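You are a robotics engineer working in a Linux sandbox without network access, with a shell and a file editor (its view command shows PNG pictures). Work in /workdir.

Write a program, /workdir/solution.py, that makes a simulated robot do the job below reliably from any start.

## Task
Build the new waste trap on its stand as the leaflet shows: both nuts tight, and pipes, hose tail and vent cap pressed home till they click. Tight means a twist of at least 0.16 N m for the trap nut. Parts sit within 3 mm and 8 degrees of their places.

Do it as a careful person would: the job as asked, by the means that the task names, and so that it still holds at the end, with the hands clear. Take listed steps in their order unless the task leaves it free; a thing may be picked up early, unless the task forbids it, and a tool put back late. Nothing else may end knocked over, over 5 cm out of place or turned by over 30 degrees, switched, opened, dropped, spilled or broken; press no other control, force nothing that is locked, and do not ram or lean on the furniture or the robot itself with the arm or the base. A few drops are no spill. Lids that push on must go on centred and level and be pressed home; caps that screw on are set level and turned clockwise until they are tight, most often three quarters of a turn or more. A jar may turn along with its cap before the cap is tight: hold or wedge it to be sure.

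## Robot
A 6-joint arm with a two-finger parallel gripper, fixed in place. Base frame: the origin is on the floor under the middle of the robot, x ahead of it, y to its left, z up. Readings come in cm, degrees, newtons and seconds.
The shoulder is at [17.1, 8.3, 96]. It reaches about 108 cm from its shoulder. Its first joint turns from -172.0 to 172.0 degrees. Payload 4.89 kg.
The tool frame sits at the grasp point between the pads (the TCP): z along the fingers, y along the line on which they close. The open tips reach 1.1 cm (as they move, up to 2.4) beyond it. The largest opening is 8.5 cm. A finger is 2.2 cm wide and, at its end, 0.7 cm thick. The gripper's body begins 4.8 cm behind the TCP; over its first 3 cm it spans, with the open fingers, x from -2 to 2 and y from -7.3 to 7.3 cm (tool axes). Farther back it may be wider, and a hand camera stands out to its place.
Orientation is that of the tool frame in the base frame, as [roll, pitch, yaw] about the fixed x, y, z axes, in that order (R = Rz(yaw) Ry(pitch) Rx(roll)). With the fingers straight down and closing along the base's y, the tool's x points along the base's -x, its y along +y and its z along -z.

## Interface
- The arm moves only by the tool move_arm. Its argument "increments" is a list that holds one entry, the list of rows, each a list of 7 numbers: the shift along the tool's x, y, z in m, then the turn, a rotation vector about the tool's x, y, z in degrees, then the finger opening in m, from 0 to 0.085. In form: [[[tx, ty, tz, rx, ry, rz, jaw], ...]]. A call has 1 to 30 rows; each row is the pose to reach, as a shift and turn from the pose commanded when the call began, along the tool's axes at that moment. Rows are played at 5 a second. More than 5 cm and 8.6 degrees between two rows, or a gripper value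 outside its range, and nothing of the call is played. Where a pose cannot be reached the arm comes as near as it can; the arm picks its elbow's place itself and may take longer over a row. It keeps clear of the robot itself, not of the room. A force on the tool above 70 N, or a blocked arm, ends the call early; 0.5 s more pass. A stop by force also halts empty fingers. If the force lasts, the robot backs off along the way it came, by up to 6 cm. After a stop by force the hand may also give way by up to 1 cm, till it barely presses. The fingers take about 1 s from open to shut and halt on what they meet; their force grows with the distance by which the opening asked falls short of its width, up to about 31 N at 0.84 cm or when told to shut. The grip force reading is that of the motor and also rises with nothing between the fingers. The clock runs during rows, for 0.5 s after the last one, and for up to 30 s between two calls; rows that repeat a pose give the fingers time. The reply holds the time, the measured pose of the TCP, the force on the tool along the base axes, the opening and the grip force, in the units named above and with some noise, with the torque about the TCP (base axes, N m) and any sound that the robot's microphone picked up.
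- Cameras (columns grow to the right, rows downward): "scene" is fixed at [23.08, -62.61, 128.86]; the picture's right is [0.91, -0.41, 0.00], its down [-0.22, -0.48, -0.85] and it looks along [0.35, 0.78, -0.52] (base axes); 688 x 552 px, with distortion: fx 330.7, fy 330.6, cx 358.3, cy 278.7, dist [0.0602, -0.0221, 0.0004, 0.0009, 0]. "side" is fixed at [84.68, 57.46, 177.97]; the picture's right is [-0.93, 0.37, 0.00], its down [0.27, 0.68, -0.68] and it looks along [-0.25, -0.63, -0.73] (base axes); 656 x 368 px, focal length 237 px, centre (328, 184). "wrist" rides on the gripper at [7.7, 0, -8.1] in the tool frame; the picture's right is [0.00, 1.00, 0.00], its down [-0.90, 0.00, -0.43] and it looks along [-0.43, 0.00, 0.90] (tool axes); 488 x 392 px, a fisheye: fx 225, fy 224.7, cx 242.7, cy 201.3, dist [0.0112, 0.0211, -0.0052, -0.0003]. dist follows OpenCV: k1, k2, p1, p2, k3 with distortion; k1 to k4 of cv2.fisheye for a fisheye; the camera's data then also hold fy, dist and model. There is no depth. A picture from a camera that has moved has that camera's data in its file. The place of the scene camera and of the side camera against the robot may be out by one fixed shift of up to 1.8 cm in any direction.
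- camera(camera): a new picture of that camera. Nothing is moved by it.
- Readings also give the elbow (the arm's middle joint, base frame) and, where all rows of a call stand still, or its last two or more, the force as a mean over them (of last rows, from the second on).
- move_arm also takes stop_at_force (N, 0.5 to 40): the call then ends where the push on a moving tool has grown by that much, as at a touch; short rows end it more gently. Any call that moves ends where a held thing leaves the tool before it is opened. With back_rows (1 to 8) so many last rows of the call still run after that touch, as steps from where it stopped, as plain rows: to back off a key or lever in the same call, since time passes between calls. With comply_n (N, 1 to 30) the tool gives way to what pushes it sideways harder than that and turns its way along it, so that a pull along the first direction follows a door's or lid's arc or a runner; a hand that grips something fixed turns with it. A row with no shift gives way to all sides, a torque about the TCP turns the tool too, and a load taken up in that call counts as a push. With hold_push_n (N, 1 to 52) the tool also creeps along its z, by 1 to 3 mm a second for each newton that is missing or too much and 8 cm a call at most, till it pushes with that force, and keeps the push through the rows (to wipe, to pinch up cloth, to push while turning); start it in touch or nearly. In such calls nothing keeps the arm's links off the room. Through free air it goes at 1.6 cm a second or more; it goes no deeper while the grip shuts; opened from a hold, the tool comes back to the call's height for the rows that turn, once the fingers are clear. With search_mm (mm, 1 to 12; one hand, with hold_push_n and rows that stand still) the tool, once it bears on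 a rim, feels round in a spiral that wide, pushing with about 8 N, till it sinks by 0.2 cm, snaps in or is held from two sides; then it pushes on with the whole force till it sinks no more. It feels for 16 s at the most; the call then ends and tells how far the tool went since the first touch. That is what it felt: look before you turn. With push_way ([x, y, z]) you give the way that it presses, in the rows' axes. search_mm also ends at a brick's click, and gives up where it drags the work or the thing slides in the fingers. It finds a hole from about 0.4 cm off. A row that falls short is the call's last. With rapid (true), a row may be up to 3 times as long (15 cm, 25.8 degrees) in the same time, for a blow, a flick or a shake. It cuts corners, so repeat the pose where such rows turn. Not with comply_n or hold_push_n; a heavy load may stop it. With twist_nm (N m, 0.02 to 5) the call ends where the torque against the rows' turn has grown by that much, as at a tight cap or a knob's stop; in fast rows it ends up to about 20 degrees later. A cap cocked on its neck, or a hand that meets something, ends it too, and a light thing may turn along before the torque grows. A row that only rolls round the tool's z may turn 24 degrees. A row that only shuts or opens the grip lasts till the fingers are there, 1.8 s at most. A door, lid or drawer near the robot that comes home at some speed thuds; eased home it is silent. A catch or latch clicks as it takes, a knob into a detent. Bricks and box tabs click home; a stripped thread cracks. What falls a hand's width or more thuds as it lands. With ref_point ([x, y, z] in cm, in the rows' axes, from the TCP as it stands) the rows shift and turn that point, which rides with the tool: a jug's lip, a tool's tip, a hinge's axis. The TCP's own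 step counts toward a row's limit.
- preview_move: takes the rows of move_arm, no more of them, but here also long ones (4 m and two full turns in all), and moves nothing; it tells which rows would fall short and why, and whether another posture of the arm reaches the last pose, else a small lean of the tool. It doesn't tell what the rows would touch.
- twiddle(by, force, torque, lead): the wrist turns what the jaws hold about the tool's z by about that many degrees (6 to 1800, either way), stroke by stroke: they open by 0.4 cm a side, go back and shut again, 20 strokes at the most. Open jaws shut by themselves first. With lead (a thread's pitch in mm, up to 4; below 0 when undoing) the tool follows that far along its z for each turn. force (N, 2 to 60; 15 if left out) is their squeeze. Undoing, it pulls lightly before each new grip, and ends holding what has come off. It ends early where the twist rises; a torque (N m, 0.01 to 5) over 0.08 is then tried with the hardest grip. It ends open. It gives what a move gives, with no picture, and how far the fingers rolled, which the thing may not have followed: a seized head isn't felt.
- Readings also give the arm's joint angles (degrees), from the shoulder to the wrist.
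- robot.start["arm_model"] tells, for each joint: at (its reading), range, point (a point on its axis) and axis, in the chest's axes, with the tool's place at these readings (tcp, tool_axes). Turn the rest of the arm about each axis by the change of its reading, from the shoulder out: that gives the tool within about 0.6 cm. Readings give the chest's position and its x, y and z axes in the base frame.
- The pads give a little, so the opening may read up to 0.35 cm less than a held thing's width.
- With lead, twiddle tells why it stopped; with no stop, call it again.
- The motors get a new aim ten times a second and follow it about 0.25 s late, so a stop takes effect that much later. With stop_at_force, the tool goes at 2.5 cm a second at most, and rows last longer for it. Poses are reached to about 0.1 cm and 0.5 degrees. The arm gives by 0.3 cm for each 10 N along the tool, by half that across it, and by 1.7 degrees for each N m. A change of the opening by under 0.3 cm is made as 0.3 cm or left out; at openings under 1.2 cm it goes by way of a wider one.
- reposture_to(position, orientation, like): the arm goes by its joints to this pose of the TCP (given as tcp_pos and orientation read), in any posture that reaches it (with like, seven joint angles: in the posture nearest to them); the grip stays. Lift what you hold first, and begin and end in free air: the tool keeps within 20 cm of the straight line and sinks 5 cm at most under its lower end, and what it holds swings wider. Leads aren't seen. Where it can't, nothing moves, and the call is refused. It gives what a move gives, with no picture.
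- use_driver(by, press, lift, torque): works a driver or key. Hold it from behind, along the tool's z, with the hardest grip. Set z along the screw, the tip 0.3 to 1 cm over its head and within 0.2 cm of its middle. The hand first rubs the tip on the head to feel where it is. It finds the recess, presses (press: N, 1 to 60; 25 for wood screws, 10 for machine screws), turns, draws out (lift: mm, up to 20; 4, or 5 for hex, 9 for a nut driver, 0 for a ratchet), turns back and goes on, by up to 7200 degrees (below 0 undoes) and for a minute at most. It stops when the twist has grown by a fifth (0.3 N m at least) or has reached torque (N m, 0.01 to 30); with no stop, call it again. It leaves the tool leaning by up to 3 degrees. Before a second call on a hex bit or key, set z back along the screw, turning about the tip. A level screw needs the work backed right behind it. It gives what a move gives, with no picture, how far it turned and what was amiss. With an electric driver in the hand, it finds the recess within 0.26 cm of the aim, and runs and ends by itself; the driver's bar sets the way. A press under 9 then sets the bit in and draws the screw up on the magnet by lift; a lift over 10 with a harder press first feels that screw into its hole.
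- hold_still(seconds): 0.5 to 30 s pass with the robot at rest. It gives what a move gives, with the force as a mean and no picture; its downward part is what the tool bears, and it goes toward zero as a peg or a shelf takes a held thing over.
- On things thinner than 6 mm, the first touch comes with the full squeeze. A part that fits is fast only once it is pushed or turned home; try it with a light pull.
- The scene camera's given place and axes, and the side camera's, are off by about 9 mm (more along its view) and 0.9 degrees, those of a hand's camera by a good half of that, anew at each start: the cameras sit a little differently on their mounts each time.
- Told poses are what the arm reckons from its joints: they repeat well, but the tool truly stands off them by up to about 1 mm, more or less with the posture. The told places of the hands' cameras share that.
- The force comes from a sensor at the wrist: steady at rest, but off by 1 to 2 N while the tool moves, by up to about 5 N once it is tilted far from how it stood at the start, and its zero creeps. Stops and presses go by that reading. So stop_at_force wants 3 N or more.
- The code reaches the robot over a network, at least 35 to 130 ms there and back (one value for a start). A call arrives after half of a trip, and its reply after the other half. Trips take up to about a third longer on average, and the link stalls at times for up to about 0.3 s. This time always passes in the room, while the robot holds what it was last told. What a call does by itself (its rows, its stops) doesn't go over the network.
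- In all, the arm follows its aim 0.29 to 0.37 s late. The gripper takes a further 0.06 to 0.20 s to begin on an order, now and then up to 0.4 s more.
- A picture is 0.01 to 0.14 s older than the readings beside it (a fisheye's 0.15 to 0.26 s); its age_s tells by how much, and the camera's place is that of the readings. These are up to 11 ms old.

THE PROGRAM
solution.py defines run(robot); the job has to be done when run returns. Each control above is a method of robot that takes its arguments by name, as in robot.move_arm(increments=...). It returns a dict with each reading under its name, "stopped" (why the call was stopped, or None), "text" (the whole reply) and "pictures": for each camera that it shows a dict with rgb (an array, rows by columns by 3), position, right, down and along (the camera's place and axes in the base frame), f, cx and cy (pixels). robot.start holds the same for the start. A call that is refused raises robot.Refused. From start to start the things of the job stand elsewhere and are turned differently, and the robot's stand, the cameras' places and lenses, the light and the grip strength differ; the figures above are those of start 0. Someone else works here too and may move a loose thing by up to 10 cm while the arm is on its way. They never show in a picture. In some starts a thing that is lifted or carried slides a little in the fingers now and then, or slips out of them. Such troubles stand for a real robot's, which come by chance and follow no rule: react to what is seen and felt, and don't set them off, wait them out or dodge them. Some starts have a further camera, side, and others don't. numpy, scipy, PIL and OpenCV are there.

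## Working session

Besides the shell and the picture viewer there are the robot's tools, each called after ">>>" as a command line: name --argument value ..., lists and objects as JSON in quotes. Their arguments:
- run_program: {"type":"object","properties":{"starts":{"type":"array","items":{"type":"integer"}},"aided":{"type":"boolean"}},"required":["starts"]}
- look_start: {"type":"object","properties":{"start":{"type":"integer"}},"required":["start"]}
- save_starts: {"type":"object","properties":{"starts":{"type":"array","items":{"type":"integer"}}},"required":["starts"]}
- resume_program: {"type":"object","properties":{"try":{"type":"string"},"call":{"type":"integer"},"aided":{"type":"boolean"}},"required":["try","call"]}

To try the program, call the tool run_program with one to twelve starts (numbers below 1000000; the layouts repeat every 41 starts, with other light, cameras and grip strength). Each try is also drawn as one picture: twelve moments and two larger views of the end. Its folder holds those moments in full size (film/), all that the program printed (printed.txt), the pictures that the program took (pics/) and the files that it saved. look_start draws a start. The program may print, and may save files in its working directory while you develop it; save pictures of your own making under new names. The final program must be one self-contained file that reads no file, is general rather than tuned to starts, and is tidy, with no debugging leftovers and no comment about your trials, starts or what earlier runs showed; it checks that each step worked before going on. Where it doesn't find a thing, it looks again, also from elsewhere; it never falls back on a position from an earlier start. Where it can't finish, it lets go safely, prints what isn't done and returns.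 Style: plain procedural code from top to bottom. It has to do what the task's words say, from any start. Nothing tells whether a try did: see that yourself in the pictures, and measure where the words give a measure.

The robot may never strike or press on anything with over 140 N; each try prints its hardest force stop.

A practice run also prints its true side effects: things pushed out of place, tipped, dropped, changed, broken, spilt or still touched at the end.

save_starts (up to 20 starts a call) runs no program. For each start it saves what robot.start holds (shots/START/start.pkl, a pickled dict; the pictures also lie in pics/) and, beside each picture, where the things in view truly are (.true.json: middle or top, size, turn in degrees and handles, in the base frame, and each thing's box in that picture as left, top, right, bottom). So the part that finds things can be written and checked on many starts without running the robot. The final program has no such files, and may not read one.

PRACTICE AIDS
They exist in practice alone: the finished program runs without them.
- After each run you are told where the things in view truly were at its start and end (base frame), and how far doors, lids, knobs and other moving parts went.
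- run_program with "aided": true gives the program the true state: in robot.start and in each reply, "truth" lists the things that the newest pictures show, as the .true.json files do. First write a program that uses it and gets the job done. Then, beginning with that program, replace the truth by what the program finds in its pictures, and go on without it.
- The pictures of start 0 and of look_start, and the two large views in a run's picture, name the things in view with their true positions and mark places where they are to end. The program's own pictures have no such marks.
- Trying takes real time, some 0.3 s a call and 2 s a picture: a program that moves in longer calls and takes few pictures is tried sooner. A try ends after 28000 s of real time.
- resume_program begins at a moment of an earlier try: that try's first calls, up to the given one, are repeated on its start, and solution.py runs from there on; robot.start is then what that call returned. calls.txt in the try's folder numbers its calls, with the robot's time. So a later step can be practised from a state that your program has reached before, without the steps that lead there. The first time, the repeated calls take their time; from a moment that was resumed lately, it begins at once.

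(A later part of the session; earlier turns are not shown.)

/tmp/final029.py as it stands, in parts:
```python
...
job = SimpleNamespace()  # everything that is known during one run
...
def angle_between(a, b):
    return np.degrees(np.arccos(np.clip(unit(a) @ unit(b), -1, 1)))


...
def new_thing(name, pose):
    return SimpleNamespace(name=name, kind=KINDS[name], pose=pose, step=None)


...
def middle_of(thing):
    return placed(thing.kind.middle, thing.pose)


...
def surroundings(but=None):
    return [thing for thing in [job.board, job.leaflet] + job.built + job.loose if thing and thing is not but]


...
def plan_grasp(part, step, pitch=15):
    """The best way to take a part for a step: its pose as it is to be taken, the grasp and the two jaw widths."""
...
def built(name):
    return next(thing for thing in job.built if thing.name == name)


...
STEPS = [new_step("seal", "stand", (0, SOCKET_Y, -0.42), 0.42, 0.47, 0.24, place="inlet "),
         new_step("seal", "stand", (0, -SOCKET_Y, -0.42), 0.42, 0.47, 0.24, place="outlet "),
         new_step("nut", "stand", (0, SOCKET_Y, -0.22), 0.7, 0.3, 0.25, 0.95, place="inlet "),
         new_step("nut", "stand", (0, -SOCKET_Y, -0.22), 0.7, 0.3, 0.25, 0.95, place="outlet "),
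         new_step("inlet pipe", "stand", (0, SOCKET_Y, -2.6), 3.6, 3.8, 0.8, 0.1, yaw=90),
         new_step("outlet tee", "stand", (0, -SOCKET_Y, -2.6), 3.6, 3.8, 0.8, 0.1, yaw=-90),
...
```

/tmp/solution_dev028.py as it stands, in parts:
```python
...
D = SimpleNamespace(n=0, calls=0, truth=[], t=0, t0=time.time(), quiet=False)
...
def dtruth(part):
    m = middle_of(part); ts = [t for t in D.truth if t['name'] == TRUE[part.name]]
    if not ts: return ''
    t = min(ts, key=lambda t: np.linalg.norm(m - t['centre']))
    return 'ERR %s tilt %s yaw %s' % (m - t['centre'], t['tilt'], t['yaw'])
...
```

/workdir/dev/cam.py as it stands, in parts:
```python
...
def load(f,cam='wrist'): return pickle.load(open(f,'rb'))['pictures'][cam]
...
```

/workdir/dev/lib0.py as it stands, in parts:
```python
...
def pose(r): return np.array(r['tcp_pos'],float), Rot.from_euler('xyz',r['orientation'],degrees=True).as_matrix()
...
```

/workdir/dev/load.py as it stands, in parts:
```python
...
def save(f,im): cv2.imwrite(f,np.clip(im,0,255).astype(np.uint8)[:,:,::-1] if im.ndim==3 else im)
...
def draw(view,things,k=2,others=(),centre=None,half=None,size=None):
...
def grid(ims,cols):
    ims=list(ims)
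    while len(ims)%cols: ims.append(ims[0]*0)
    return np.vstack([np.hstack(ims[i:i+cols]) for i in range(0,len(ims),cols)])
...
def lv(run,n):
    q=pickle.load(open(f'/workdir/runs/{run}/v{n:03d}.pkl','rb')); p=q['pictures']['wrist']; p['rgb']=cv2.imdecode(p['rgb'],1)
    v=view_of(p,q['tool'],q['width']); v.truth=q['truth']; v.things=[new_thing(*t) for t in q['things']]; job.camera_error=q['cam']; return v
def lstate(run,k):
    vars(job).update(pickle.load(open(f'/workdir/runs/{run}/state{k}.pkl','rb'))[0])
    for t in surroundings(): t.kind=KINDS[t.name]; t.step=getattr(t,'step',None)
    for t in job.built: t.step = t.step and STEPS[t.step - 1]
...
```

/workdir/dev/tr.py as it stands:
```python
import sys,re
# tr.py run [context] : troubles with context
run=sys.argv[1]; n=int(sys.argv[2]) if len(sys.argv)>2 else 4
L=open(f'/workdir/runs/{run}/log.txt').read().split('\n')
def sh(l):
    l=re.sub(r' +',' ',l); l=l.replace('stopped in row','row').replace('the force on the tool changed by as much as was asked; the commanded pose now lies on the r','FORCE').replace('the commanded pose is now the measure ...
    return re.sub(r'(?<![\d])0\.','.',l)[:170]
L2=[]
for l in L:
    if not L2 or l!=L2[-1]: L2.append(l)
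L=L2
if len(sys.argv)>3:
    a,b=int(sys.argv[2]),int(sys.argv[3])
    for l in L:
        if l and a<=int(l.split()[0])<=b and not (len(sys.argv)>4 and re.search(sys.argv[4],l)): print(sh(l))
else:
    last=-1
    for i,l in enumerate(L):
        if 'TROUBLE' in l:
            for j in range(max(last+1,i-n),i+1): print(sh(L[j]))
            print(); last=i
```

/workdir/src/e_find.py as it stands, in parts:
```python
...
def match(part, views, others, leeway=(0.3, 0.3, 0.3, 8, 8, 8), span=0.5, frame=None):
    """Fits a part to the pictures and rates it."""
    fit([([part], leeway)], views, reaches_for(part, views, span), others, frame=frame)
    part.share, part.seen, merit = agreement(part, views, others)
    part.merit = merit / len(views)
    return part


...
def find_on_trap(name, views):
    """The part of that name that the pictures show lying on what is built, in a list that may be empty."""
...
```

>>> run_program --starts '[0,1,4,7,12,13]' --aided true

```text
start 0: the program ran to its end; ended at 2250 s after 1059 calls; force stops 0; side effects: none; picture: runs/030_start0/film.png
truly, at the start (base frame, cm): red seal middle [58.1, 5.6, 76.5], turned -90.0 degrees; red seal middle [58.1, -3.6, 76.5], turned -90.0 degrees; waste gasket middle [58.1, 24.5, 76.5], turned -90.0 degrees; waste bowl middle [86.7, 32.0, 76.5], turned 82.0 degrees; basket strainer middle [67.6, 36.5, 77.0], turned 170.0 degrees; blue check valve middle [81.0, -38.6, 76.4], turned -13.0 degrees; yellow vent float middle [80.6, -15.4, 76.3], turned -79.0 degrees; trap nut middle [56.1, 15.9, 76.1], turned 111.0 degrees; trap nut middle [56.0, -14.2, 76.1], turned -112.0 degrees; inlet pipe middle [70.6, 21.1, 76.8], turned 178.0 degrees; hose tail middle [68.2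, -12.4, 76.5], turned -4.0 degrees; outlet tee middle [57.1, -32.5, 77.1], turned -127.0 degrees; vent cap middle [53.9, -23.1, 76.6], turned 174.0 degrees
truly, at the end (base frame, cm): red seal middle [73.1, 5.7, 86.1], turned 3.0 degrees; red seal middle [73.1, -3.6, 86.1], turned 151.0 degrees; waste gasket middle [58.1, 24.5, 76.5], turned -90.0 degrees; waste bowl middle [86.7, 32.0, 76.5], turned 82.0 degrees; basket strainer middle [67.6, 36.5, 77.0], turned 170.0 degrees; yellow vent float middle [73.1, -3.6, 93.7], turned -79.0 degrees; trap nut middle [73.1, 5.6, 86.0], turned -11.0 degrees; trap nut middle [73.1, -3.6, 86.0], turned -110.0 degrees; inlet pipe middle [73.1, 8.0, 87.6], turned -90.0 degrees; hose tail middle [74.4, 13.1, 93.2], turned -172.0 degrees; outlet tee middle [73.1, -5.1, 88.6], turned -92.0 degrees; vent cap middle [53.9, -23.1, 76.6], turned 174.0 degrees; trap bend stand middle [73.1, 1.0, 80.6], turned -90.0 degrees; teal work board middle [67.6, 1.0, 76.2], turned -90.0 degrees
Trying again: the seal was dropped on purpose.
Trying again: the seal was dropped on purpose.
Trying again: the nut was dropped on purpose.
Trying again: the inlet pipe was dropped on purpose.
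Trying again: the outlet tee was dropped on purpose.
Trying again: the hose tail was dropped on purpose.
Trying again: no check valve can be found.
Trying again: no check valve can be found.
Stopped: too many tries have failed. Not done: check valve, hose tail, vent cap, gasket, bowl, strainer.

start 1: the program ran to its end; ended at 2468 s after 1134 calls; force stops 0; side effects: none; picture: runs/030_start1/film.png
truly, at the start (base frame, cm): red seal middle [58.1, 15.6, 76.5], turned -90.0 degrees; red seal middle [58.1, 6.4, 76.5], turned -90.0 degrees; waste gasket middle [58.1, 34.5, 76.5], turned -90.0 degrees; waste bowl middle [59.7, 45.6, 77.4], turned -142.0 degrees; basket strainer middle [54.4, 23.7, 77.0], turned -9.0 degrees; blue check valve middle [64.9, 10.0, 76.4], turned -64.0 degrees; yellow vent float middle [74.3, -20.0, 76.3], turned -70.0 degrees; trap nut middle [83.4, 43.3, 75.8], turned -169.0 degrees; trap nut middle [82.4, -18.2, 76.1], turned -67.0 degrees; inlet pipe middle [72.5, 27.4, 76.8], turned -108.0 degrees; hose tail middle [67.4, -12.4, 76.5], turned 25.0 degrees; outlet tee middle [67.3, -5.2, 77.1], turned 7.0 degrees; vent cap middle [65.0, -24.7, 76.6], turned -171.0 degrees; trap bend stand middle [73.1, 11.0, 80.6], turned -90.0 degrees; teal work board middle [67.6, 11.0, 76.2], turned -90.0 degrees; waste trap leaflet middle [97.6, 14.1, 87.3], turned -85.0 degrees
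truly, at the end (base frame, cm): red seal middle [72.7, 16.1, 86.1], turned -59.0 degrees; red seal middle [71.7, 7.0, 86.1], turned -111.0 degrees; waste gasket middle [58.1, 34.5, 76.5], turned -90.0 degrees; waste bowl middle [59.7, 45.6, 77.4], turned -142.0 degrees; basket strainer middle [54.4, 23.7, 77.0], turned -9.0 degrees; blue check valve middle [74.1, 22.4, 91.0], turned 67.0 degrees; yellow vent float middle [71.7, 7.0, 93.7], turned -74.0 degrees; trap nut middle [72.7, 16.1, 86.0], turned 9.0 degrees; trap nut middle [71.7, 6.9, 86.0], turned -65.0 degrees; inlet pipe middle [73.2, 18.5, 87.7], turned -102.0 degrees; hose tail middle [74.0, 23.5, 93.0], turned -79.0 degrees; outlet tee middle [71.5, 5.4, 88.6], turned -94.0 degrees; vent cap middle [65.0, -24.7, 76.6], turned -171.0 degrees; trap bend stand middle [72.2, 11.5, 80.6], turned -96.0 degrees
Trying again: the seal was dropped on purpose.
Trying again: the seal was dropped on purpose.
Trying again: the nut was dropped on purpose.
Trying again: the inlet pipe was dropped on purpose.
Trying again: the outlet tee was dropped on purpose.
Trying again: the hose tail was dropped on purpose.
Trying again: no check valve can be found.
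Trying again: no check valve can be found.
Stopped: too many tries have failed. Not done: check valve, hose tail, vent cap, gasket, bowl, strainer.

start 4: the program ran to its end; ended at 1675 s after 621 calls; force stops 0; side effects: none; picture: runs/030_start4/film.png
truly, at the start (base frame, cm): red seal middle [53.1, 10.6, 76.5], turned -90.0 degrees; red seal middle [53.1, 1.4, 76.5], turned -90.0 degrees; waste gasket middle [53.1, 29.5, 76.5], turned -90.0 degrees; waste bowl middle [63.1, 40.7, 77.4], turned 23.0 degrees; basket strainer middle [52.2, 40.0, 77.0], turned -164.0 degrees; blue check valve middle [47.1, 3.8, 75.4], turned 163.0 degrees; yellow vent float middle [52.7, -28.9, 76.3], turned 116.0 degrees; trap nut middle [54.6, 18.9, 76.1], turned -50.0 degrees; trap nut middle [47.6, -14.7, 76.0], turned -31.0 degrees; inlet pipe middle [63.3, 30.7, 76.8], turned -175.0 degrees; hose tail middle [56.9, -11.6, 76.5], turned -111.0 degrees; outlet tee middle [62.6, -10.3, 77.1], turned 129.0 degrees; vent cap middle [75.9, -18.5, 76.6], turned 144.0 degrees; trap bend stand middle [68.1, 6.0, 80.6], turned -90.0 degrees; teal work board middle [62.6, 6.0, 76.2], turned -90.0 degrees
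truly, at the end (base frame, cm): red seal middle [68.1, 10.6, 86.1], turned -90.0 degrees; red seal middle [68.2, 1.5, 86.1], turned -91.0 degrees; waste gasket middle [53.1, 29.5, 76.5], turned -90.0 degrees; waste bowl middle [63.1, 40.7, 77.4], turned 23.0 degrees; basket strainer middle [52.2, 40.0, 77.0], turned -164.0 degrees; blue check valve middle [47.1, 3.8, 75.4], turned 163.0 degrees; yellow vent float middle [52.7, -28.9, 76.3], turned 116.0 degrees; trap nut middle [68.1, 10.6, 86.0], turned -130.0 degrees; trap nut middle [68.1, 1.4, 86.0], turned -28.0 degrees; inlet pipe middle [77.3, 7.0, 76.6], turned 4.0 degrees; hose tail middle [57.1, -11.6, 76.6], turned -22.0 degrees; outlet tee middle [62.7, -10.3, 77.1], turned 129.0 degrees; vent cap middle [75.9, -18.5, 76.6], turned 144.0 degrees; trap bend stand middle [68.1, 6.0, 80.6], turned -90.0 degrees; teal work board middle [62.6, 6.0, 76.2], turned -90.0 degrees; waste trap leaflet middle [90.9, 11.4, 87.3], turned -88.0 degrees
Trying again: the seal was dropped on purpose.
Trying again: the nut was dropped on purpose.
Trying again: the nut was dropped on purpose.
Trying again: the inlet pipe was dropped on purpose.
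Trying again: the inlet pipe cannot be taken in a way that suits its place.
Trying again: the inlet pipe cannot be taken in a way that suits its place.
Trying again: the inlet pipe cannot be taken in a way that suits its place.
Trying again: the inlet pipe cannot be taken in a way that suits its place.
Trying again: the inlet pipe cannot be taken in a way that suits its place.
Trying again: the inlet pipe cannot be taken in a way that suits its place.
Trying again: the inlet pipe cannot be taken in a way that suits its place.
Trying again: the inlet pipe cannot be taken in a way that suits its place.
Trying again: the inlet pipe cannot be taken in a way that suits its place.
Trying again: the inlet pipe cannot be taken in a way that suits its place.
Trying again: the inlet pipe cannot be taken in a way that suits its place.
Stopped: too many tries have failed. Not done: inlet pipe, outlet tee, check valve, vent float, hose tail, vent cap, gasket, bowl, strainer.

start 7: the program ran to its end; ended at 2663 s after 1175 calls; force stops 0; side effects: none; picture: runs/030_start7/film.png
truly, at the start (base frame, cm): red seal middle [68.1, 10.6, 76.5], turned -90.0 degrees; red seal middle [68.1, 1.4, 76.5], turned -90.0 degrees; waste gasket middle [68.1, 29.5, 76.5], turned -90.0 degrees; waste bowl middle [88.1, 40.8, 77.4], turned -101.0 degrees; basket strainer middle [70.2, 20.4, 77.0], turned -135.0 degrees; blue check valve middle [90.1, -31.3, 76.4], turned -40.0 degrees; yellow vent float middle [74.7, -17.2, 76.3], turned -74.0 degrees; trap nut middle [91.1, 24.7, 76.1], turned 0.0 degrees; trap nut middle [90.7, -23.3, 76.1], turned -115.0 degrees; inlet pipe middle [77.6, 28.6, 76.8], turned 5.0 degrees; hose tail middle [61.6, -13.5, 75.8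], turned 96.0 degrees; outlet tee middle [81.4, -18.5, 77.1], turned -105.0 degrees; vent cap middle [94.7, 1.2, 75.7], turned 87.0 degrees
truly, at the end (base frame, cm): red seal middle [83.1, 10.6, 86.1], turned -86.0 degrees; red seal middle [83.1, 1.4, 86.1], turned -109.0 degrees; waste gasket middle [68.1, 29.5, 76.5], turned -90.0 degrees; waste bowl middle [88.1, 40.8, 77.4], turned -101.0 degrees; basket strainer middle [70.2, 20.4, 77.0], turned -135.0 degrees; yellow vent float middle [83.1, 1.4, 93.7], turned -71.0 degrees; trap nut middle [83.1, 10.6, 86.0], turned -23.0 degrees; trap nut middle [83.1, 1.4, 86.0], turned -95.0 degrees; inlet pipe middle [83.1, 12.9, 87.6], turned -90.0 degrees; hose tail middle [83.1, 16.8, 92.7], turned 153.0 degrees; outlet tee middle [83.1, -0.2, 88.6], turned -90.0 degrees; vent cap middle [70.4, -30.0, 76.9], turned 87.0 degrees; trap bend stand middle [83.1, 6.0, 80.6], turned -90.0 degrees
Trying again: the seal slipped out of the fingers.
Trying again: the seal was dropped on purpose.
Trying again: the nut was dropped on purpose.
Trying again: the nut was dropped on purpose.
Trying again: the inlet pipe slipped out of the fingers.
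Trying again: the inlet pipe was dropped on purpose.
Trying again: the outlet tee was dropped on purpose.
Trying again: the outlet tee slipped out of the fingers.
Trying again: the hose tail was dropped on purpose.
Trying again: no check valve can be found.
Trying again: no check valve can be found.
Stopped: too many tries have failed. Not done: check valve, hose tail, vent cap, gasket, bowl, strainer.

start 12: the program ran to its end; ended at 1141 s after 383 calls; force stops 0; side effects: trap seal0 on the floor; picture: runs/030_start12/film.png
truly, at the start (base frame, cm): red seal middle [68.1, 5.6, 76.5], turned -90.0 degrees; red seal middle [68.1, -3.6, 76.5], turned -90.0 degrees; waste gasket middle [68.1, 24.5, 76.5], turned -90.0 degrees; waste bowl middle [69.8, 35.7, 77.4], turned 105.0 degrees; basket strainer middle [62.3, 15.5, 76.8], turned 106.0 degrees; blue check valve middle [93.8, -22.2, 74.6], turned -89.0 degrees; yellow vent float middle [78.3, -19.2, 76.3], turned 84.0 degrees; trap nut middle [74.6, 16.6, 76.1], turned 72.0 degrees; trap nut middle [65.1, -11.7, 76.1], turned -19.0 degrees; inlet pipe middle [91.6, 18.8, 76.6], turned 98.0 degrees; hose tail middle [73.9, -2.0, 76.5], turned 178.0 degrees; outlet tee middle [84.6, -19.6, 80.4], turned -90.0 degrees; vent cap middle [76.0, -25.6, 76.6], turned 176.0 degrees
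truly, at the end (base frame, cm): red seal middle [55.5, 72.8, 0.4], turned -174.0 degrees; red seal middle [83.1, 5.6, 86.1], turned -88.0 degrees; waste gasket middle [68.1, 24.5, 76.5], turned -90.0 degrees; waste bowl middle [69.8, 35.7, 77.4], turned 105.0 degrees; basket strainer middle [62.3, 15.5, 76.8], turned 106.0 degrees; blue check valve middle [93.8, -22.2, 74.6], turned -89.0 degrees; yellow vent float middle [78.3, -19.2, 76.3], turned 84.0 degrees; trap nut middle [74.6, 16.6, 76.1], turned 72.0 degrees; trap nut middle [65.1, -11.7, 76.1], turned -19.0 degrees; inlet pipe middle [91.6, 18.8, 76.6], turned 98.0 degrees; hose tail middle [73.9, -1.7, 76.6], turned 88.0 degrees; outlet tee middle [84.6, -19.6, 80.4], turned -90.0 degrees; vent cap middle [76.0, -25.6, 76.6], turned 176.0 degrees
Trying again: the seal was dropped on purpose.
Trying again: no seal can be found.
Trying again: no seal can be found.
Trying again: no seal can be found.
Trying again: no seal can be found.
Stopped: too many tries have failed. Not done: outlet seal, inlet nut, outlet nut, inlet pipe, outlet tee, check valve, vent float, hose tail, vent cap, gasket, bowl, strainer.

start 13: the program ran to its end; ended at 3001 s after 1370 calls; force stops 1, the hardest at 78 N; side effects: none; picture: runs/030_start13/film.png
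truly, at the start (base frame, cm): red seal middle [73.1, 15.6, 76.5], turned -90.0 degrees; red seal middle [73.1, 6.4, 76.5], turned -90.0 degrees; waste gasket middle [73.1, 34.5, 76.5], turned -90.0 degrees; waste bowl middle [88.5, 44.6, 77.5], turned -90.0 degrees; basket strainer middle [73.1, 44.8, 77.0], turned -144.0 degrees; blue check valve middle [66.4, 14.0, 74.6], turned 97.0 degrees; yellow vent float middle [96.6, -18.6, 76.3], turned 163.0 degrees; trap nut middle [68.4, 22.9, 76.1], turned 14.0 degrees; trap nut middle [80.6, -9.8, 76.1], turned -117.0 degrees; inlet pipe middle [92.2, 35.5, 77.3], turned 152.0 degrees; hose tail middle [90.9, -23.0, 76.6], turned -153.0 degrees; outlet tee middle [82.3, -25.9, 77.1], turned -108.0 degrees; vent cap middle [70.2, -1.6, 76.6], turned 94.0 degrees
truly, at the end (base frame, cm): red seal middle [88.2, 15.7, 86.1], turned -88.0 degrees; red seal middle [88.2, 6.5, 86.1], turned -115.0 degrees; waste gasket middle [73.1, 34.5, 76.5], turned -90.0 degrees; waste bowl middle [88.6, 44.5, 77.4], turned -90.0 degrees; basket strainer middle [73.1, 44.8, 77.0], turned -144.0 degrees; yellow vent float middle [88.2, 6.5, 93.7], turned 164.0 degrees; trap nut middle [88.2, 15.7, 86.0], turned -4.0 degrees; trap nut middle [88.2, 6.5, 86.0], turned -112.0 degrees; inlet pipe middle [88.2, 18.0, 87.6], turned -90.0 degrees; hose tail middle [88.2, 22.3, 93.2], turned 170.0 degrees; outlet tee middle [88.2, 4.9, 88.6], turned -90.0 degrees; vent cap middle [70.2, -1.6, 76.6], turned 94.0 degrees; trap bend stand middle [88.2, 11.1, 80.6], turned -90.0 degrees
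Trying again: the seal was dropped on purpose.
solution.py:737: RuntimeWarning: divide by zero encountered in divide
  flat = eye[:2] + (clouds[..., :2] - eye[:2]) * (eye[2] / (eye[2] - clouds[..., 2:]))
Trying again: the seal was dropped on purpose.
Trying again: the seal lies in the fingers in a way that does not suit its place.
Trying again: the fingers met something on their way in.
Trying again: the nut was dropped on purpose.
Trying again: the nut does not go into its place.
Trying again: the inlet pipe was dropped on purpose.
Trying again: the outlet tee was dropped on purpose.
Trying again: the hand met something on its way.
Trying again: it is unclear how the outlet tee lies in the fingers.
Trying again: the hose tail was dropped on purpose.
Trying again: no check valve can be found.
Trying again: no check valve can be found.
Stopped: too many tries have failed. Not done: check valve, hose tail, vent cap, gasket, bowl, strainer.
```

```bash
cd /workdir; for s in 0 1 7 13; do echo "== $s"; t=$(grep 'FORCED DROP hose' runs/030_start$s/log.txt | awk '{print $1}'); python3 dev/tr.py 030_start$s $t $((t+330)) 'built|search [a-gi-z]|  >' | head -24; done
```

```text
== 0
 1403 v177 FORCED DROP hose tail [.4 .28 . ] 1.33
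 1407 v177 TROUBLE the hose tail was dropped on purpose
 1437 v180 review hose tail [73.51 12.49 76.48] tilt .2 sh .14 n 180 m -0 ERR [ -.89 -.61 -16.72] tilt 41 yaw -172.0
 1437 v180 refound hose tail [71.08 9.64 78.36] tilt 71.3 sh .53 n 266 m -4 ERR [ -3.32 -3.46 -14.84] tilt 41 yaw -172.0
 1454 v183 check vent float [73.07 -3.57 93.58] tilt .5 sh .89 n 72 m 13 ERR [-.03 .03 -.12] tilt 0 yaw -79.0
 1454 v183 check check valve [73.06 11.8 90.98] tilt .1 sh .14 n 64 m -10 ERR [-.04 -.1 -.12] tilt 4 yaw -11.0
 1454 v183 ===== check valve call 692 real 2872
 1461 v185 review check valve [72.36 12.1 90.36] tilt 7.2 sh .45 n 57 m -0 ERR [-.74 .2 -.74] tilt 4 yaw -11.0
 1461 v185 refound bowl [79.89 7.78 79.68] tilt 68.2 sh .48 n 194 m -0 ERR [ -6.81 -24.22 3.18] tilt 59 yaw 82.0
 1488 v189 on trap check valve [72.5 9.62 91.31] tilt 102.5 sh .60 n 118 m 3 ERR [-.6 -2.28 .21] tilt 4 yaw -11.0
 1488 v189 on trap check valve [72.52 9.63 91.3 ] tilt 103.2 sh .59 n 118 m 3 ERR [-.58 -2.27 .2 ] tilt 4 yaw -11.0
 1488 v189 on trap check valve [73.2 9.57 91.01] tilt 100.0 sh .62 n 98 m 3 ERR [ .1 -2.33 -.09] tilt 4 yaw -11.0
 1548 v199 search hose tail [ 82.98 -57.24 76.07] tilt 128.0 sh .82 n 81 m 26 ERR [ 8.58 -70.34 -17.13] tilt 41 yaw -172.0
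 1574 v203 search hose tail [ 82.98 -57.24 76.07] tilt 128.0 sh .82 n 81 m 26 ERR [ 8.58 -70.34 -17.13] tilt 41 yaw -172.0
 1602 v209 search hose tail [70.32 9.35 77.53] tilt 104.5 sh .73 n 81 m 8 ERR [ -4.08 -3.75 -15.67] tilt 41 yaw -172.0
 1627 v213 search hose tail [69.76 9.42 77.93] tilt 74.5 sh .73 n 96 m 14 ERR [ -4.64 -3.68 -15.27] tilt 41 yaw -172.0
 1650 v218 search hose tail [69.76 9.42 77.93] tilt 74.5 sh .73 n 96 m 14 ERR [ -4.64 -3.68 -15.27] tilt 41 yaw -172.0
== 1
 1418 v182 FORCED DROP hose tail [-.19 -.36 . ] .64
 1422 v182 TROUBLE the hose tail was dropped on purpose
 1446 v185 review hose tail [73.16 20.59 76.53] tilt .2 sh .11 n 163 m -0 ERR [ .86 -.81 -16.57] tilt 24 yaw -69.0
 1467 v188 check vent float [73.19 6.35 93.6 ] tilt .6 sh .77 n 73 m 7 ERR [ .09 -.05 -.1 ] tilt 0 yaw -69.0
 1467 v188 check check valve [73.38 21.7 91.06] tilt .2 sh .23 n 68 m -8 ERR [ .18 -.1 -.04] tilt 180 yaw 69.0
 1467 v188 ===== check valve call 674 real 2883
 1474 v190 review check valve [73.36 22.59 90.91] tilt 6.6 sh .44 n 54 m -3 ERR [ .16 .79 -.19] tilt 180 yaw 69.0
 1490 v194 on trap check valve [70.04 5.81 92.17] tilt 23.8 sh .30 n 124 m -2 ERR [ -3.16 -15.99 1.07] tilt 180 yaw 69.0
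 1490 v194 on trap check valve [70.78 5.82 88.15] tilt 3.3 sh .40 n 95 m -3 ERR [ -2.42 -15.98 -2.95] tilt 180 yaw 69.0
 1490 v194 on trap check valve [70.09 5.69 92.11] tilt 28.8 sh .26 n 118 m -3 ERR [ -3.11 -16.11 1.01] tilt 180 yaw 69.0
 1520 v198 search hose tail [ 87.48 -43.8 75.42] tilt 106.6 sh .75 n 62 m 24 ERR [ 15.18 -65.2 -17.68] tilt 24 yaw -69.0
 1552 v204 search hose tail [ 87.48 -43.8 75.42] tilt 106.6 sh .75 n 62 m 24 ERR [ 15.08 -65.4 -17.68] tilt 21 yaw -69.0
 1578 v208 search hose tail [ 87.48 -43.8 75.42] tilt 106.6 sh .75 n 62 m 24 ERR [ 15.08 -65.4 -17.68] tilt 21 yaw -69.0
 1610 v214 search hose tail [103.05 -47.13 75.79] tilt 116.5 sh .74 n 45 m 10 ERR [ 30.65 -68.73 -17.31] tilt 21 yaw -69.0
 1648 v218 search hose tail [103.05 -47.13 75.79] tilt 116.5 sh .74 n 45 m 10 ERR [ 30.65 -68.73 -17.31] tilt 21 yaw -69.0
 1678 v224 search hose tail [ 81.69 -47.27 75.36] tilt 90.0 sh .75 n 47 m 6 ERR [ 8.99 -69.47 -17.84] tilt 16 yaw -72.0
 1706 v228 search hose tail [ 87.62 -44.03 75.35] tilt 107.7 sh .71 n 62 m 30 ERR [ 14.92 -66.23 -17.85] tilt 16 yaw -72.0
 1738 v234 search hose tail [ 87.62 -44.03 75.35] tilt 107.7 sh .71 n 62 m 30 ERR [ 14.72 -66.43 -17.85] tilt 16 yaw -72.0
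== 7
 1782 v223 FORCED DROP hose tail [ .21 -.23 . ] 1.78
 1786 v223 TROUBLE the hose tail was dropped on purpose
 1819 v226 review hose tail [84.11 15.82 76.53] tilt .2 sh .21 n 176 m -0 ERR [ 1.61 .72 -16.67] tilt 42 yaw 162.0
 1838 v229 check vent float [83.18 1.27 93.65] tilt .4 sh .86 n 75 m 12 ERR [-.02 -.13 -.05] tilt 0 yaw -70.0
 1838 v229 check check valve [83.18 16.57 91. ] tilt .6 sh .30 n 67 m -5 
 1838 v229 ===== check valve call 811 real 3335
 1845 v231 review check valve [83.62 16.85 90.82] tilt 25.1 sh .47 n 58 m -2 
 1845 v231 refound vent cap [89.09 8.69 78.06] tilt 112.5 sh .85 n 107 m 18 ERR [18.69 38.69 1.16] tilt 90 yaw 87.0
 1868 v235 on trap check valve [80.37 .95 91.39] tilt 7.5 sh .43 n 119 m -2 
 1868 v235 on trap check valve [80.35 1.03 91.61] tilt 13.7 sh .43 n 118 m -2 
 1868 v235 on trap check valve [80.76 .69 88.05] tilt .0 sh .38 n 69 m -2 
 1895 v239 search hose tail [ 69.62 -29.88 76.23] tilt 91.1 sh .87 n 90 m 17 ERR [-12.88 -44.98 -16.97] tilt 42 yaw 162.0
 1927 v245 search hose tail [ 69.62 -29.88 76.23] tilt 91.1 sh .87 n 90 m 17 ERR [-13.08 -45.68 -16.87] tilt 24 yaw 158.0
 1951 v249 search hose tail [ 69.62 -29.88 76.23] tilt 91.1 sh .87 n 90 m 17 ERR [-13.08 -45.68 -16.87] tilt 24 yaw 158.0
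 1977 v254 search hose tail [114. -53.52 75.2 ] tilt 81.5 sh .72 n 55 m 22 ERR [ 31.3 -69.32 -17.9 ] tilt 24 yaw 158.0
 2011 v258 search hose tail [114. -53.52 75.2 ] tilt 81.5 sh .72 n 55 m 22 ERR [ 31.3 -69.32 -17.9 ] tilt 24 yaw 158.0
 2044 v264 search hose tail [114. -53.52 75.2 ] tilt 81.5 sh .72 n 55 m 22 ERR [ 31.3 -69.32 -17.9 ] tilt 24 yaw 158.0
 2069 v268 search hose tail [114. -53.52 75.2 ] tilt 81.5 sh .72 n 55 m 22 ERR [ 31.3 -69.32 -17.9 ] tilt 24 yaw 158.0
 2100 v274 search hose tail [114. -53.52 75.2 ] tilt 81.5 sh .72 n 55 m 22 ERR [ 30.9 -70.32 -17.5 ] tilt 0 yaw 153.0
== 13
 2045 v246 FORCED DROP hose tail [-.28 .38 . ] 1.72
 2048 v246 TROUBLE the hose tail was dropped on purpose
 2079 v249 review hose tail [87.4 23.07 76.47] tilt .2 sh .14 n 186 m -0 ERR [ -.2 .97 -16.73] tilt 17 yaw 173.0
 2102 v252 check vent float [88.13 6.52 93.56] tilt .3 sh .79 n 73 m 12 ERR [-.07 .02 -.14] tilt 0 yaw 166.0
 2102 v252 check check valve [88.14 21.87 90.93] tilt .1 sh .15 n 67 m -9 ERR [-.06 -.03 -.17] tilt 0 yaw 161.0
 2102 v252 ===== check valve call 936 real 4295
 2108 v254 review check valve [88.85 21.76 91.41] tilt 15.1 sh .49 n 66 m -2 ERR [ .65 -.14 .31] tilt 0 yaw 161.0
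 2108 v254 refound vent cap [93.07 14.32 77.51] tilt 90.0 sh .86 n 29 m 9 ERR [22.87 15.92 .91] tilt 0 yaw 94.0
 2126 v258 on trap check valve [85.04 6.6 93.56] tilt 19.9 sh .26 n 128 m -3 ERR [ -3.16 -15.3 2.46] tilt 0 yaw 161.0
 2126 v258 on trap check valve [84.85 6.19 93.35] tilt 29.9 sh .27 n 119 m -4 ERR [ -3.35 -15.71 2.25] tilt 0 yaw 161.0
 2126 v258 on trap check valve [84.87 6.19 93.35] tilt 30.1 sh .28 n 119 m -4 ERR [ -3.33 -15.71 2.25] tilt 0 yaw 161.0
 2156 v262 search hose tail [95.86 67.4 75.94] tilt 73.6 sh .72 n 124 m 7 ERR [ 8.26 45.3 -17.26] tilt 17 yaw 173.0
 2193 v268 search hose tail [95.86 67.4 75.94] tilt 73.6 sh .72 n 124 m 7 ERR [ 8.16 45.2 -17.26] tilt 16 yaw 172.0
 2243 v278 search hose tail [86.04 20.41 78.49] tilt 46.9 sh .81 n 74 m 17 ERR [ -1.66 -1.79 -14.71] tilt 16 yaw 172.0
 2329 v292 search hose tail [100.98 -44.29 75.34] tilt 86.3 sh .70 n 103 m 30 ERR [ 12.28 -66.99 -17.86] tilt 16 yaw 165.0
 2358 v298 search hose tail [100.98 -44.29 75.34] tilt 86.3 sh .70 n 103 m 30 ERR [ 12.28 -66.99 -17.86] tilt 16 yaw 165.0
```

```bash
cd /workdir && for s in 0 1 4 7 12 13; do echo "== $s"; grep -A14 'FORCED DROP' runs/030_start$s/log.txt | grep 'FORCED\|on trap\|refound' | grep -v 'hose tail' | awk '/FORCED/{n=0} {if(n<3)print; n++}' | sed 's/  */ /g; s/\([^0-9]\)0\./\1./g' | cut -c1-130; done
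```

```text
== 0
 111 v19 FORCED DROP inlet seal [.92 1.21 . ] .68
 138 v22 refound seal [77.55 7.89 76.52] tilt .4 sh .92 n 158 m 40 ERR [-.05 -.01 -.08] tilt 180 yaw 5.0
 138 v22 refound gasket [70.39 -6.92 77.17] tilt 32.5 sh .63 n 177 m 4 ERR [ 12.29 -31.42 .67] tilt 0 yaw -90.0
 247 v38 FORCED DROP outlet seal [ 1.09 -1.17 . ] 1.53
 272 v41 refound seal [76.56 -8.58 76.92] tilt 14.5 sh .88 n 158 m 16 ERR [ .06 -.08 .32] tilt 180 yaw 156.0
 367 v57 FORCED DROP inlet nut [-.63 -.1 . ] 1.10
 401 v60 refound nut [66.05 3.41 76.91] tilt 161.8 sh .80 n 367 m 44 ERR [-.05 .01 -.09] tilt 162 yaw 54.0
 786 v95 FORCED DROP inlet pipe [-.3 -.13 . ] 1.38
 812 v98 refound gasket [70.48 -6.89 77.15] tilt 31.9 sh .82 n 110 m 8 ERR [ 12.38 -31.39 .65] tilt 0 yaw -90.0
 812 v98 refound inlet pipe [84.21 5.69 78.66] tilt 136.5 sh .88 n 314 m 40 ERR [-.09 -.01 -.04] tilt 136 yaw 55.0
 1062 v130 FORCED DROP outlet tee [.54 .02 . ] .76
 1089 v133 refound outlet tee [62.54 2.39 77.35] tilt 95.9 sh .80 n 289 m 46 ERR [ .04 -.01 -.15] tilt 97 yaw 10.0
 1461 v185 refound bowl [79.89 7.78 79.68] tilt 68.2 sh .48 n 194 m -0 ERR [ -6.81 -24.22 3.18] tilt 59 yaw 82.0
== 1
 103 v19 FORCED DROP inlet seal [-1.52 -.69 . ] 1.62
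 137 v22 refound seal [66.49 11.63 76.35] tilt 24.4 sh .88 n 252 m 34 ERR [ .09 -.07 -.05] tilt 156 yaw -55.0
 137 v22 refound check valve [63.96 8.31 75.66] tilt 85.9 sh .75 n 95 m 7 ERR [ .06 .01 -.04] tilt 90 yaw -31.0
 269 v38 FORCED DROP outlet seal [-.55 .45 . ] .81
 303 v41 refound gasket [72.82 4.43 77.89] tilt 18.6 sh .44 n 149 m -0 ERR [ 14.72 -30.07 1.39] tilt 0 yaw -90.0
 359 v48 on trap seal [72.65 6.73 86.44] tilt 12.3 sh .85 n 370 m 44 ERR [ .05 -.07 -.06] tilt 12 yaw -99.0
 437 v61 FORCED DROP inlet nut [-.79 -.56 . ] 1.31
 467 v64 refound check valve [57.54 10.43 75.61] tilt 90.0 sh 1.00 n 23 m 5 ERR [ .14 -.07 -.09] tilt 90 yaw 155.0
 467 v64 refound nut [62.27 18.94 76.04] tilt .0 sh .74 n 252 m 50 ERR [ .17 -.16 -.06] tilt 0 yaw 10.0
 757 v93 FORCED DROP inlet pipe [-.53 -.68 . ] 1.56
 784 v96 refound inlet pipe [76.67 28.94 78.82] tilt 84.8 sh .84 n 388 m 64 ERR [ .07 -.16 .02] tilt 85 yaw 7.0
 784 v96 refound gasket [69.92 3.33 77.69] tilt 35.4 sh .79 n 107 m 7 ERR [ 11.82 -31.17 1.19] tilt 0 yaw -90.0
 994 v122 FORCED DROP outlet tee [-.74 .39 . ] 1.64
 1019 v125 refound outlet tee [78.25 1.86 80.14] tilt 164.3 sh .76 n 321 m 49 ERR [ .05 -.04 -.16] tilt 164 yaw 139.0
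 1490 v194 on trap check valve [70.04 5.81 92.17] tilt 23.8 sh .30 n 124 m -2 ERR [ -3.16 -15.99 1.07] tilt 180 yaw 69.0
== 4
 102 v19 FORCED DROP inlet seal [-.98 -.61 . ] 1.46
 136 v22 refound vent cap [64.59 .41 77.41] tilt 17.7 sh .56 n 185 m 0 ERR [-11.31 18.91 .81] tilt 0 yaw 144.0
 192 v29 on trap seal [67.42 9.87 86.42] tilt .5 sh .93 n 373 m 71 ERR [ .02 .07 -.08] tilt 0 yaw -90.0
 321 v51 FORCED DROP inlet nut [ 1.16 -.99 . ] 1.76
 344 v54 refound nut [75.99 3.31 76.51] tilt 160.6 sh .86 n 391 m 61 ERR [-.01 .11 -.09] tilt 159 yaw 150.0
 626 v80 FORCED DROP outlet nut [.22 .75 . ] 1.00
 660 v83 refound strainer [65.92 -.34 78.82] tilt 12.0 sh .32 n 137 m -0 ERR [ 13.72 -40.34 1.82] tilt 0 yaw -164.0
 715 v90 on trap nut [68.34 2.58 86.25] tilt 40.5 sh .83 n 471 m 45 ERR [ .04 -.02 -.15] tilt 41 yaw -29.0
 869 v105 FORCED DROP inlet pipe [-.24 .56 . ] .91
 891 v108 refound inlet pipe [77.31 7.13 76.47] tilt 85.0 sh .89 n 527 m 62 ERR [ .01 .13 -.13] tilt 85 yaw 4.0
 891 v108 refound gasket [65.69 7.04 80.57] tilt 89.4 sh .61 n 201 m 0 ERR [ 12.59 -22.46 4.07] tilt 0 yaw -90.0
== 7
 207 v38 FORCED DROP outlet seal [-.68 -1.01 . ] 1.43
 275 v48 on trap seal [83.02 .82 86.39] tilt 156.2 sh .85 n 368 m 39 ERR [ .02 -.18 -.01] tilt 25 yaw -84.0
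 275 v48 on trap seal [83.02 .82 86.39] tilt 23.7 sh .84 n 369 m 39 ERR [ .02 -.18 -.01] tilt 25 yaw -84.0
 357 v61 FORCED DROP inlet nut [-.26 .94 . ] .69
 382 v64 refound nut [81.74 17.31 77.07] tilt 162.5 sh .82 n 420 m 44 ERR [ .04 -.19 .07] tilt 162 yaw 22.0
 382 v64 refound strainer [80.37 .54 77.69] tilt 122.0 sh .55 n 122 m 3 ERR [ 10.17 -19.86 .69] tilt 0 yaw -135.0
 673 v88 FORCED DROP outlet nut [ .91 -.19 . ] 1.76
 699 v91 refound nut [87.4 -4.95 76.96] tilt 161.5 sh .78 n 361 m 46 ERR [ . -.15 -.04] tilt 161 yaw -136.0
 1074 v128 FORCED DROP inlet pipe [ .68 -.52 . ] 1.51
 1097 v131 refound vent cap [87.15 -.97 77.55] tilt 105.7 sh .53 n 137 m 1 ERR [16.75 29.03 .65] tilt 90 yaw 87.0
 1158 v138 on trap inlet pipe [83.06 5.75 83.51] tilt 16.6 sh .91 n 491 m 71 ERR [ .06 -.15 .01] tilt 17 yaw -178.0
 1325 v158 FORCED DROP outlet tee [-.19 .75 . ] 1.65
 1352 v161 refound vent cap [ 91.3 -12.6 77.23] tilt 110.9 sh .68 n 165 m 20 ERR [20.9 17.4 .33] tilt 90 yaw 87.0
 1352 v161 refound outlet tee [ 93.23 -14.27 76.75] tilt 91.1 sh .70 n 328 m 50 ERR [-.17 -.07 .15] tilt 90 yaw -178.0
== 12
 108 v19 FORCED DROP inlet seal [-1.69 .06 . ] 1.24
 166 v29 on trap seal [80.66 -4.18 89.41] tilt 114.0 sh .26 n 256 m -0 ERR [12.56 -.58 12.91] tilt 0 yaw -90.0
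 166 v29 on trap seal [80.68 -4.14 89.12] tilt 67.2 sh .26 n 251 m -0 ERR [12.58 -.54 12.62] tilt 0 yaw -90.0
== 13
 98 v19 FORCED DROP inlet seal [-.86 -.76 . ] .87
 124 v22 refound vent cap [84.89 4.75 77. ] tilt 31.5 sh .47 n 120 m 8 ERR [14.69 6.35 .4 ] tilt 0 yaw 94.0
 124 v22 refound gasket [89.65 3.21 77.27] tilt 16.7 sh .57 n 105 m 1 ERR [ 16.55 -31.29 .77] tilt 0 yaw -90.0
 257 v42 FORCED DROP outlet seal [-.46 -.25 . ] .86
 282 v45 refound strainer [88.01 4.28 78.43] tilt 17.3 sh .53 n 152 m 1 ERR [ 14.91 -40.52 1.43] tilt 0 yaw -144.0
 282 v45 refound vent cap [91.95 3.33 77.68] tilt 118.7 sh .55 n 148 m 1 ERR [21.75 4.93 1.08] tilt 0 yaw 94.0
 548 v84 FORCED DROP inlet nut [ 1.14 -1.11 . ] 1.03
 570 v87 refound nut [96.43 14.94 76.36] tilt 160.4 sh .86 n 378 m 59 ERR [-.07 .04 -.04] tilt 159 yaw 55.0
 570 v87 refound gasket [93.92 5.48 77.84] tilt 78.7 sh .54 n 177 m 2 ERR [ 20.82 -29.02 1.34] tilt 0 yaw -90.0
 1271 v146 FORCED DROP inlet pipe [ .03 -.38 . ] 1.37
 1292 v149 refound vent cap [84.84 2.8 77.48] tilt 107.7 sh .68 n 128 m 7 ERR [14.64 4.4 .88] tilt 0 yaw 94.0
 1353 v156 on trap inlet pipe [86.82 11.14 82.95] tilt 12.3 sh .89 n 484 m 74 ERR [ .02 .04 -.15] tilt 12 yaw -163.0
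 1506 v176 FORCED DROP outlet tee [-.31 -.09 . ] 1.62
 1612 v187 on trap outlet tee [89.8 10.95 93.68] tilt 135.2 sh .41 n 533 m -11 ERR [ 7.6 -1.55 13.38] tilt 169 yaw -40.0
 1612 v187 on trap outlet tee [89.76 10.97 93.92] tilt 137.1 sh .42 n 551 m -12 ERR [ 7.56 -1.53 13.62] tilt 169 yaw -40.0
```

```bash
cd /workdir && python3 dev/tr.py 030_start13 1506 1760 'built|search [a-np-z]|peck|short' | cut -c1-150 | head -30; echo; python3 dev/tr.py 030_start13 257 470 'built|search [a-np-z]|peck|short' | cut -c1-140 | head -24; echo; python3 dev/tr.py 030_start4 880 960 'built' | cut -c1-140 | head -14; ls runs/030_start4/state*; grep -n 'STAND MOVED' runs/030_start1/log.txt | head -3
```

```text
 1506 v176 FORCED DROP outlet tee [-.31 -.09 . ] 1.62
 1508 v176 > None heard: thud [ 87.66 5.35 100.46] [ .2 -.2 1.4]
 1510 v176 TROUBLE the outlet tee was dropped on purpose
 1530 v177 > row 3: the force on the tool passed its limit at 78 N (the readings are from after the stop); the c [81.01 5.71 84.22] [-16.8 -12.4 22.7]
 1530 v177 TROUBLE the hand met something on its way
 1552 v180 review outlet tee [85.81 7.4 76.47] tilt .3 sh .36 n 234 m -0 ERR [ 3.71 -5.6 -3.93] tilt 175 yaw -39.0
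 1598 v183 ===== outlet tee call 702 real 3375
 1612 v187 on trap outlet tee [89.8 10.95 93.68] tilt 135.2 sh .41 n 533 m -11 ERR [ 7.6 -1.55 13.38] tilt 169 yaw -40.0
 1612 v187 on trap outlet tee [89.76 10.97 93.92] tilt 137.1 sh .42 n 551 m -12 ERR [ 7.56 -1.53 13.62] tilt 169 yaw -40.0
 1612 v187 on trap outlet tee [89.75 10.98 93.77] tilt 135.6 sh .40 n 550 m -13 ERR [ 7.55 -1.52 13.47] tilt 169 yaw -40.0
 1659 v191 search outlet tee [81.36 15.01 80.56] tilt 169.6 sh .73 n 321 m 44 ERR [-.84 2.51 .26] tilt 169 yaw -40.0
 1690 v193 review outlet tee [81.75 14.91 80.49] tilt 169.6 sh .66 n 229 m 43 ERR [-.45 2.41 .19] tilt 169 yaw -40.0
 1690 v193 plan None
 1702 v195 review outlet tee [81.73 14.95 80.44] tilt 169.6 sh .59 n 278 m 31 ERR [-.47 2.45 .14] tilt 169 yaw -40.0
 1702 v195 plan aside 3.70 lean 65/15 (3.80 5.30) tcp [ .48 -1.48 1.03] cam el 29
 1707 v196 before grasp .53 150
 1707 v196 final outlet tee [81.72 14.94 80.43] tilt 169.6 sh .56 n 424 m 24 ERR [-.48 2.44 .13] tilt 169 yaw -40.0
 1713 v196 grip outlet tee 3.80 3.80
 1715 v197 held [-.06 .02 .22] [ .1 -3.64 -.65] sh .69 n 110 ERR [-.41 2.2 .15] tilt 170 yaw -40.0
 1715 v197 aside .00 [ 79.27 -29.76 77.07] 90.00
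 1725 v197 > row 12: FORCE [ 78.62 -29.06 81.6 ] [ . -.3 .7]
 1737 v199 review outlet tee [ 76.57 -24.97 79.06] tilt 89.9 sh .72 n 261 m 28 ERR [.77 .73 .36] tilt 90 yaw 142.0
 1737 v199 plan 1.33 lean 45/45 (2.80 4.30) tcp [-.67 -.67 11.92] cam el 89
 1744 v200 before grasp .58 103
 1744 v200 final outlet tee [ 76.34 -25.17 78.87] tilt 90.0 sh .73 n 353 m 30 ERR [.54 .53 .17] tilt 90 yaw 142.0
 1750 v200 grip outlet tee 2.80 2.73
 1752 v201 held [ .01 .06 -.01] [-.65 .1 -.02] sh .37 n 45 ERR [.63 .59 .11] tilt 90 yaw -159.0
 1760 v202 held [-.06 .03 -.05] [ .16 -.52 -.49] sh .28 n 45 ERR [-.79 -.24 -.02] tilt 0 yaw -59.0
 1760 v202 TROUBLE it is unclear how the outlet tee lies in the fingers

 257 v42 FORCED DROP outlet seal [-.46 -.25 . ] .86
 261 v42 TROUBLE the seal was dropped on purpose
 282 v45 review seal [89.42 5.86 76.93] tilt 29.1 sh .14 n 67 m -0 ERR [ 1.52 -.44 -9.47] tilt 13 yaw -90.0
 282 v45 refound strainer [88.01 4.28 78.43] tilt 17.3 sh .53 n 152 m 1 ERR [ 14.91 -40.52 1.43] tilt 0 yaw -144.0
 282 v45 refound vent cap [91.95 3.33 77.68] tilt 118.7 sh .55 n 148 m 1 ERR [21.75 4.93 1.08] tilt 0 yaw 94.0
 322 v48 check seal [88.06 15.61 86.02] tilt .7 sh .90 n 246 m 49 ERR [-.04 .01 -.08] tilt 0 yaw -82.0
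 322 v48 ===== outlet seal call 134 real 618
 337 v52 on trap seal [87.85 6.36 86.34] tilt 167.3 sh .91 n 365 m 55 ERR [-.05 .06 -.06] tilt 13 yaw -90.0
 337 v52 on trap seal [87.84 6.36 86.34] tilt 167.2 sh .91 n 365 m 55 ERR [-.06 .06 -.06] tilt 13 yaw -90.0
 337 v52 on trap seal [87.85 6.36 86.32] tilt 167.7 sh .91 n 365 m 55 ERR [-.05 .06 -.08] tilt 13 yaw -90.0
 349 v54 review seal [87.86 6.33 86.28] tilt 167.6 sh .88 n 174 m 52 ERR [-.04 .03 -.12] tilt 13 yaw -90.0
 349 v54 plan 1.61 lean 12/0 (.62 2.12) tcp [-1.85 .59 2.94] cam el 46
 352 v55 before grasp .82 83
 352 v55 final seal [87.87 6.32 86.27] tilt 12.2 sh .89 n 256 m 50 ERR [-.03 .02 -.13] tilt 13 yaw -90.0
 358 v55 grip seal .62 .61
 360 v56 held [ .53 -.06 -.26] [ 1.09 -3.09 .23] sh .87 n 56 ERR [-.11 -.1 -. ] tilt 7 yaw -101.0
 360 v56 TROUBLE the seal lies in the fingers in a way that does not suit its place
 362 v56 aside .22 [80.56 29.04 74.97] .00
 375 v56 > row 3: FORCEo [79.46 30.46 78.06] [ .3 -.7 .4]
 396 v59 review seal [80.71 29.06 75.43] tilt .3 sh .96 n 267 m 79 ERR [ .01 -.04 -.07] tilt 0 yaw -116.0
 409 v62 check seal [88.04 15.62 86.02] tilt .5 sh .94 n 246 m 50 ERR [-.06 .02 -.08] tilt 0 yaw -82.0
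 409 v62 ===== outlet seal call 175 real 768
 417 v64 review seal [80.7 29.05 75.43] tilt .3 sh .96 n 177 m 79 ERR [-. -.05 -.07] tilt 0 yaw -116.0
 417 v64 plan 1.51 lean 0/0 (.62 2.12) tcp [-1.87 -.24 2.94] cam el 46

 891 v108 review inlet pipe [69.36 12.42 76.44] tilt .2 sh .17 n 213 m -0 ERR [-7.94 5.42 -.16] tilt 85 yaw 4.0
 891 v108 refound inlet pipe [77.31 7.13 76.47] tilt 85.0 sh .89 n 527 m 62 ERR [ .01 .13 -.13] tilt 85 yaw 4.0
 891 v108 refound gasket [65.69 7.04 80.57] tilt 89.4 sh .61 n 201 m 0 ERR [ 12.59 -22.46 4.07] tilt 0 yaw -90.0
 918 v111 ===== inlet pipe call 391 real 2038
 928 v113 review inlet pipe [77.32 7.13 76.43] tilt 84.4 sh .90 n 339 m 65 ERR [ .02 .13 -.17] tilt 85 yaw 4.0
 928 v113 plan None
 939 v115 review inlet pipe [77.31 7.13 76.44] tilt 84.6 sh .90 n 341 m 66 ERR [ .01 .13 -.16] tilt 85 yaw 4.0
 939 v115 plan aside None
 939 v115 TROUBLE the inlet pipe cannot be taken in a way that suits its place
runs/030_start4/state109.pkl
runs/030_start4/state136.pkl
runs/030_start4/state169.pkl
runs/030_start4/state258.pkl
runs/030_start4/state295.pkl
runs/030_start4/state31.pkl
runs/030_start4/state360.pkl
runs/030_start4/state391.pkl
runs/030_start4/state412.pkl
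runs/030_start4/state435.pkl
runs/030_start4/state456.pkl
runs/030_start4/state476.pkl
runs/030_start4/state497.pkl
runs/030_start4/state520.pkl
runs/030_start4/state543.pkl
runs/030_start4/state564.pkl
runs/030_start4/state585.pkl
runs/030_start4/state606.pkl
runs/030_start4/state68.pkl
416: 1914 v262 STAND MOVED [73.02 10.98 86.  ] -1.61
```

```bash
cd /workdir && cat > /tmp/r4.py <<'EOF'
exec(open('/workdir/dev/load.py').read())
ims=[]
for s,ns in ((0,[181,182,183]),(1,[186,187,188]),(7,[227,228,229]),(13,[250,251,252])):
    run=f'030_start{s}'
    sts=sorted(int(f.split('state')[-1][:-4]) for f in glob.glob(f'/workdir/runs/{run}/state*.pkl'))
    for k in sts:
        lstate(run,k)
        if len(job.built)==9: break
    job.loose=[p for p in job.loose if p.name!='hose tail']; job.held=None
    vs=[lv(run,n) for n in ns]
    t=time.time(); f=find_on_trap('hose tail',vs); D.truth=vs[-1].truth
    print(s,'t %.0f'%(time.time()-t),[(middle_of(g),'%.0f'%angle_between(g.pose[1][:,2],Z),'%.2f %.0f'%(g.share,g.merit),dtruth(g)) for g in f])
    if f:
        job.loose+=f; pl=plan_grasp(f[0],STEPS[8]); print('   plan',pl and pl.cost)
        v=built('check valve'); m=match(new_thing(v.name,v.pose),vs,surroundings(but=v),(0.1,0.1,0.1,2,2,2),0.2); print('   valve',m.seen,m.share)
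    ims+=[draw(v,f,centre=built('check valve').pose[0]+Z*3,half=5,size=260) for v in vs]
save('/tmp/o.png',grid(ims,6))
EOF
python3 /tmp/r4.py
```

```text
0 t 5 []
1 t 5 [(array([72.35, 21.3 , 93.  ]), '25', '0.82 31', 'ERR [ 0.05 -0.1  -0.1 ] tilt 24 yaw -69.0')]
   plan 0.3434032074169877
   valve 2 0.0
7 t 5 [(array([82.6 , 14.88, 93.15]), '42', '0.83 24', 'ERR [ 0.1  -0.22 -0.05] tilt 42 yaw 162.0')]
   plan 0.3407196754357354
   valve 9 0.18018720745384254
13 t 4 [(array([87.56, 22.06, 93.04]), '17', '0.92 43', 'ERR [-0.04 -0.04 -0.16] tilt 17 yaw 173.0')]
   plan 0.24252589737309135
   valve 3 0.0
```

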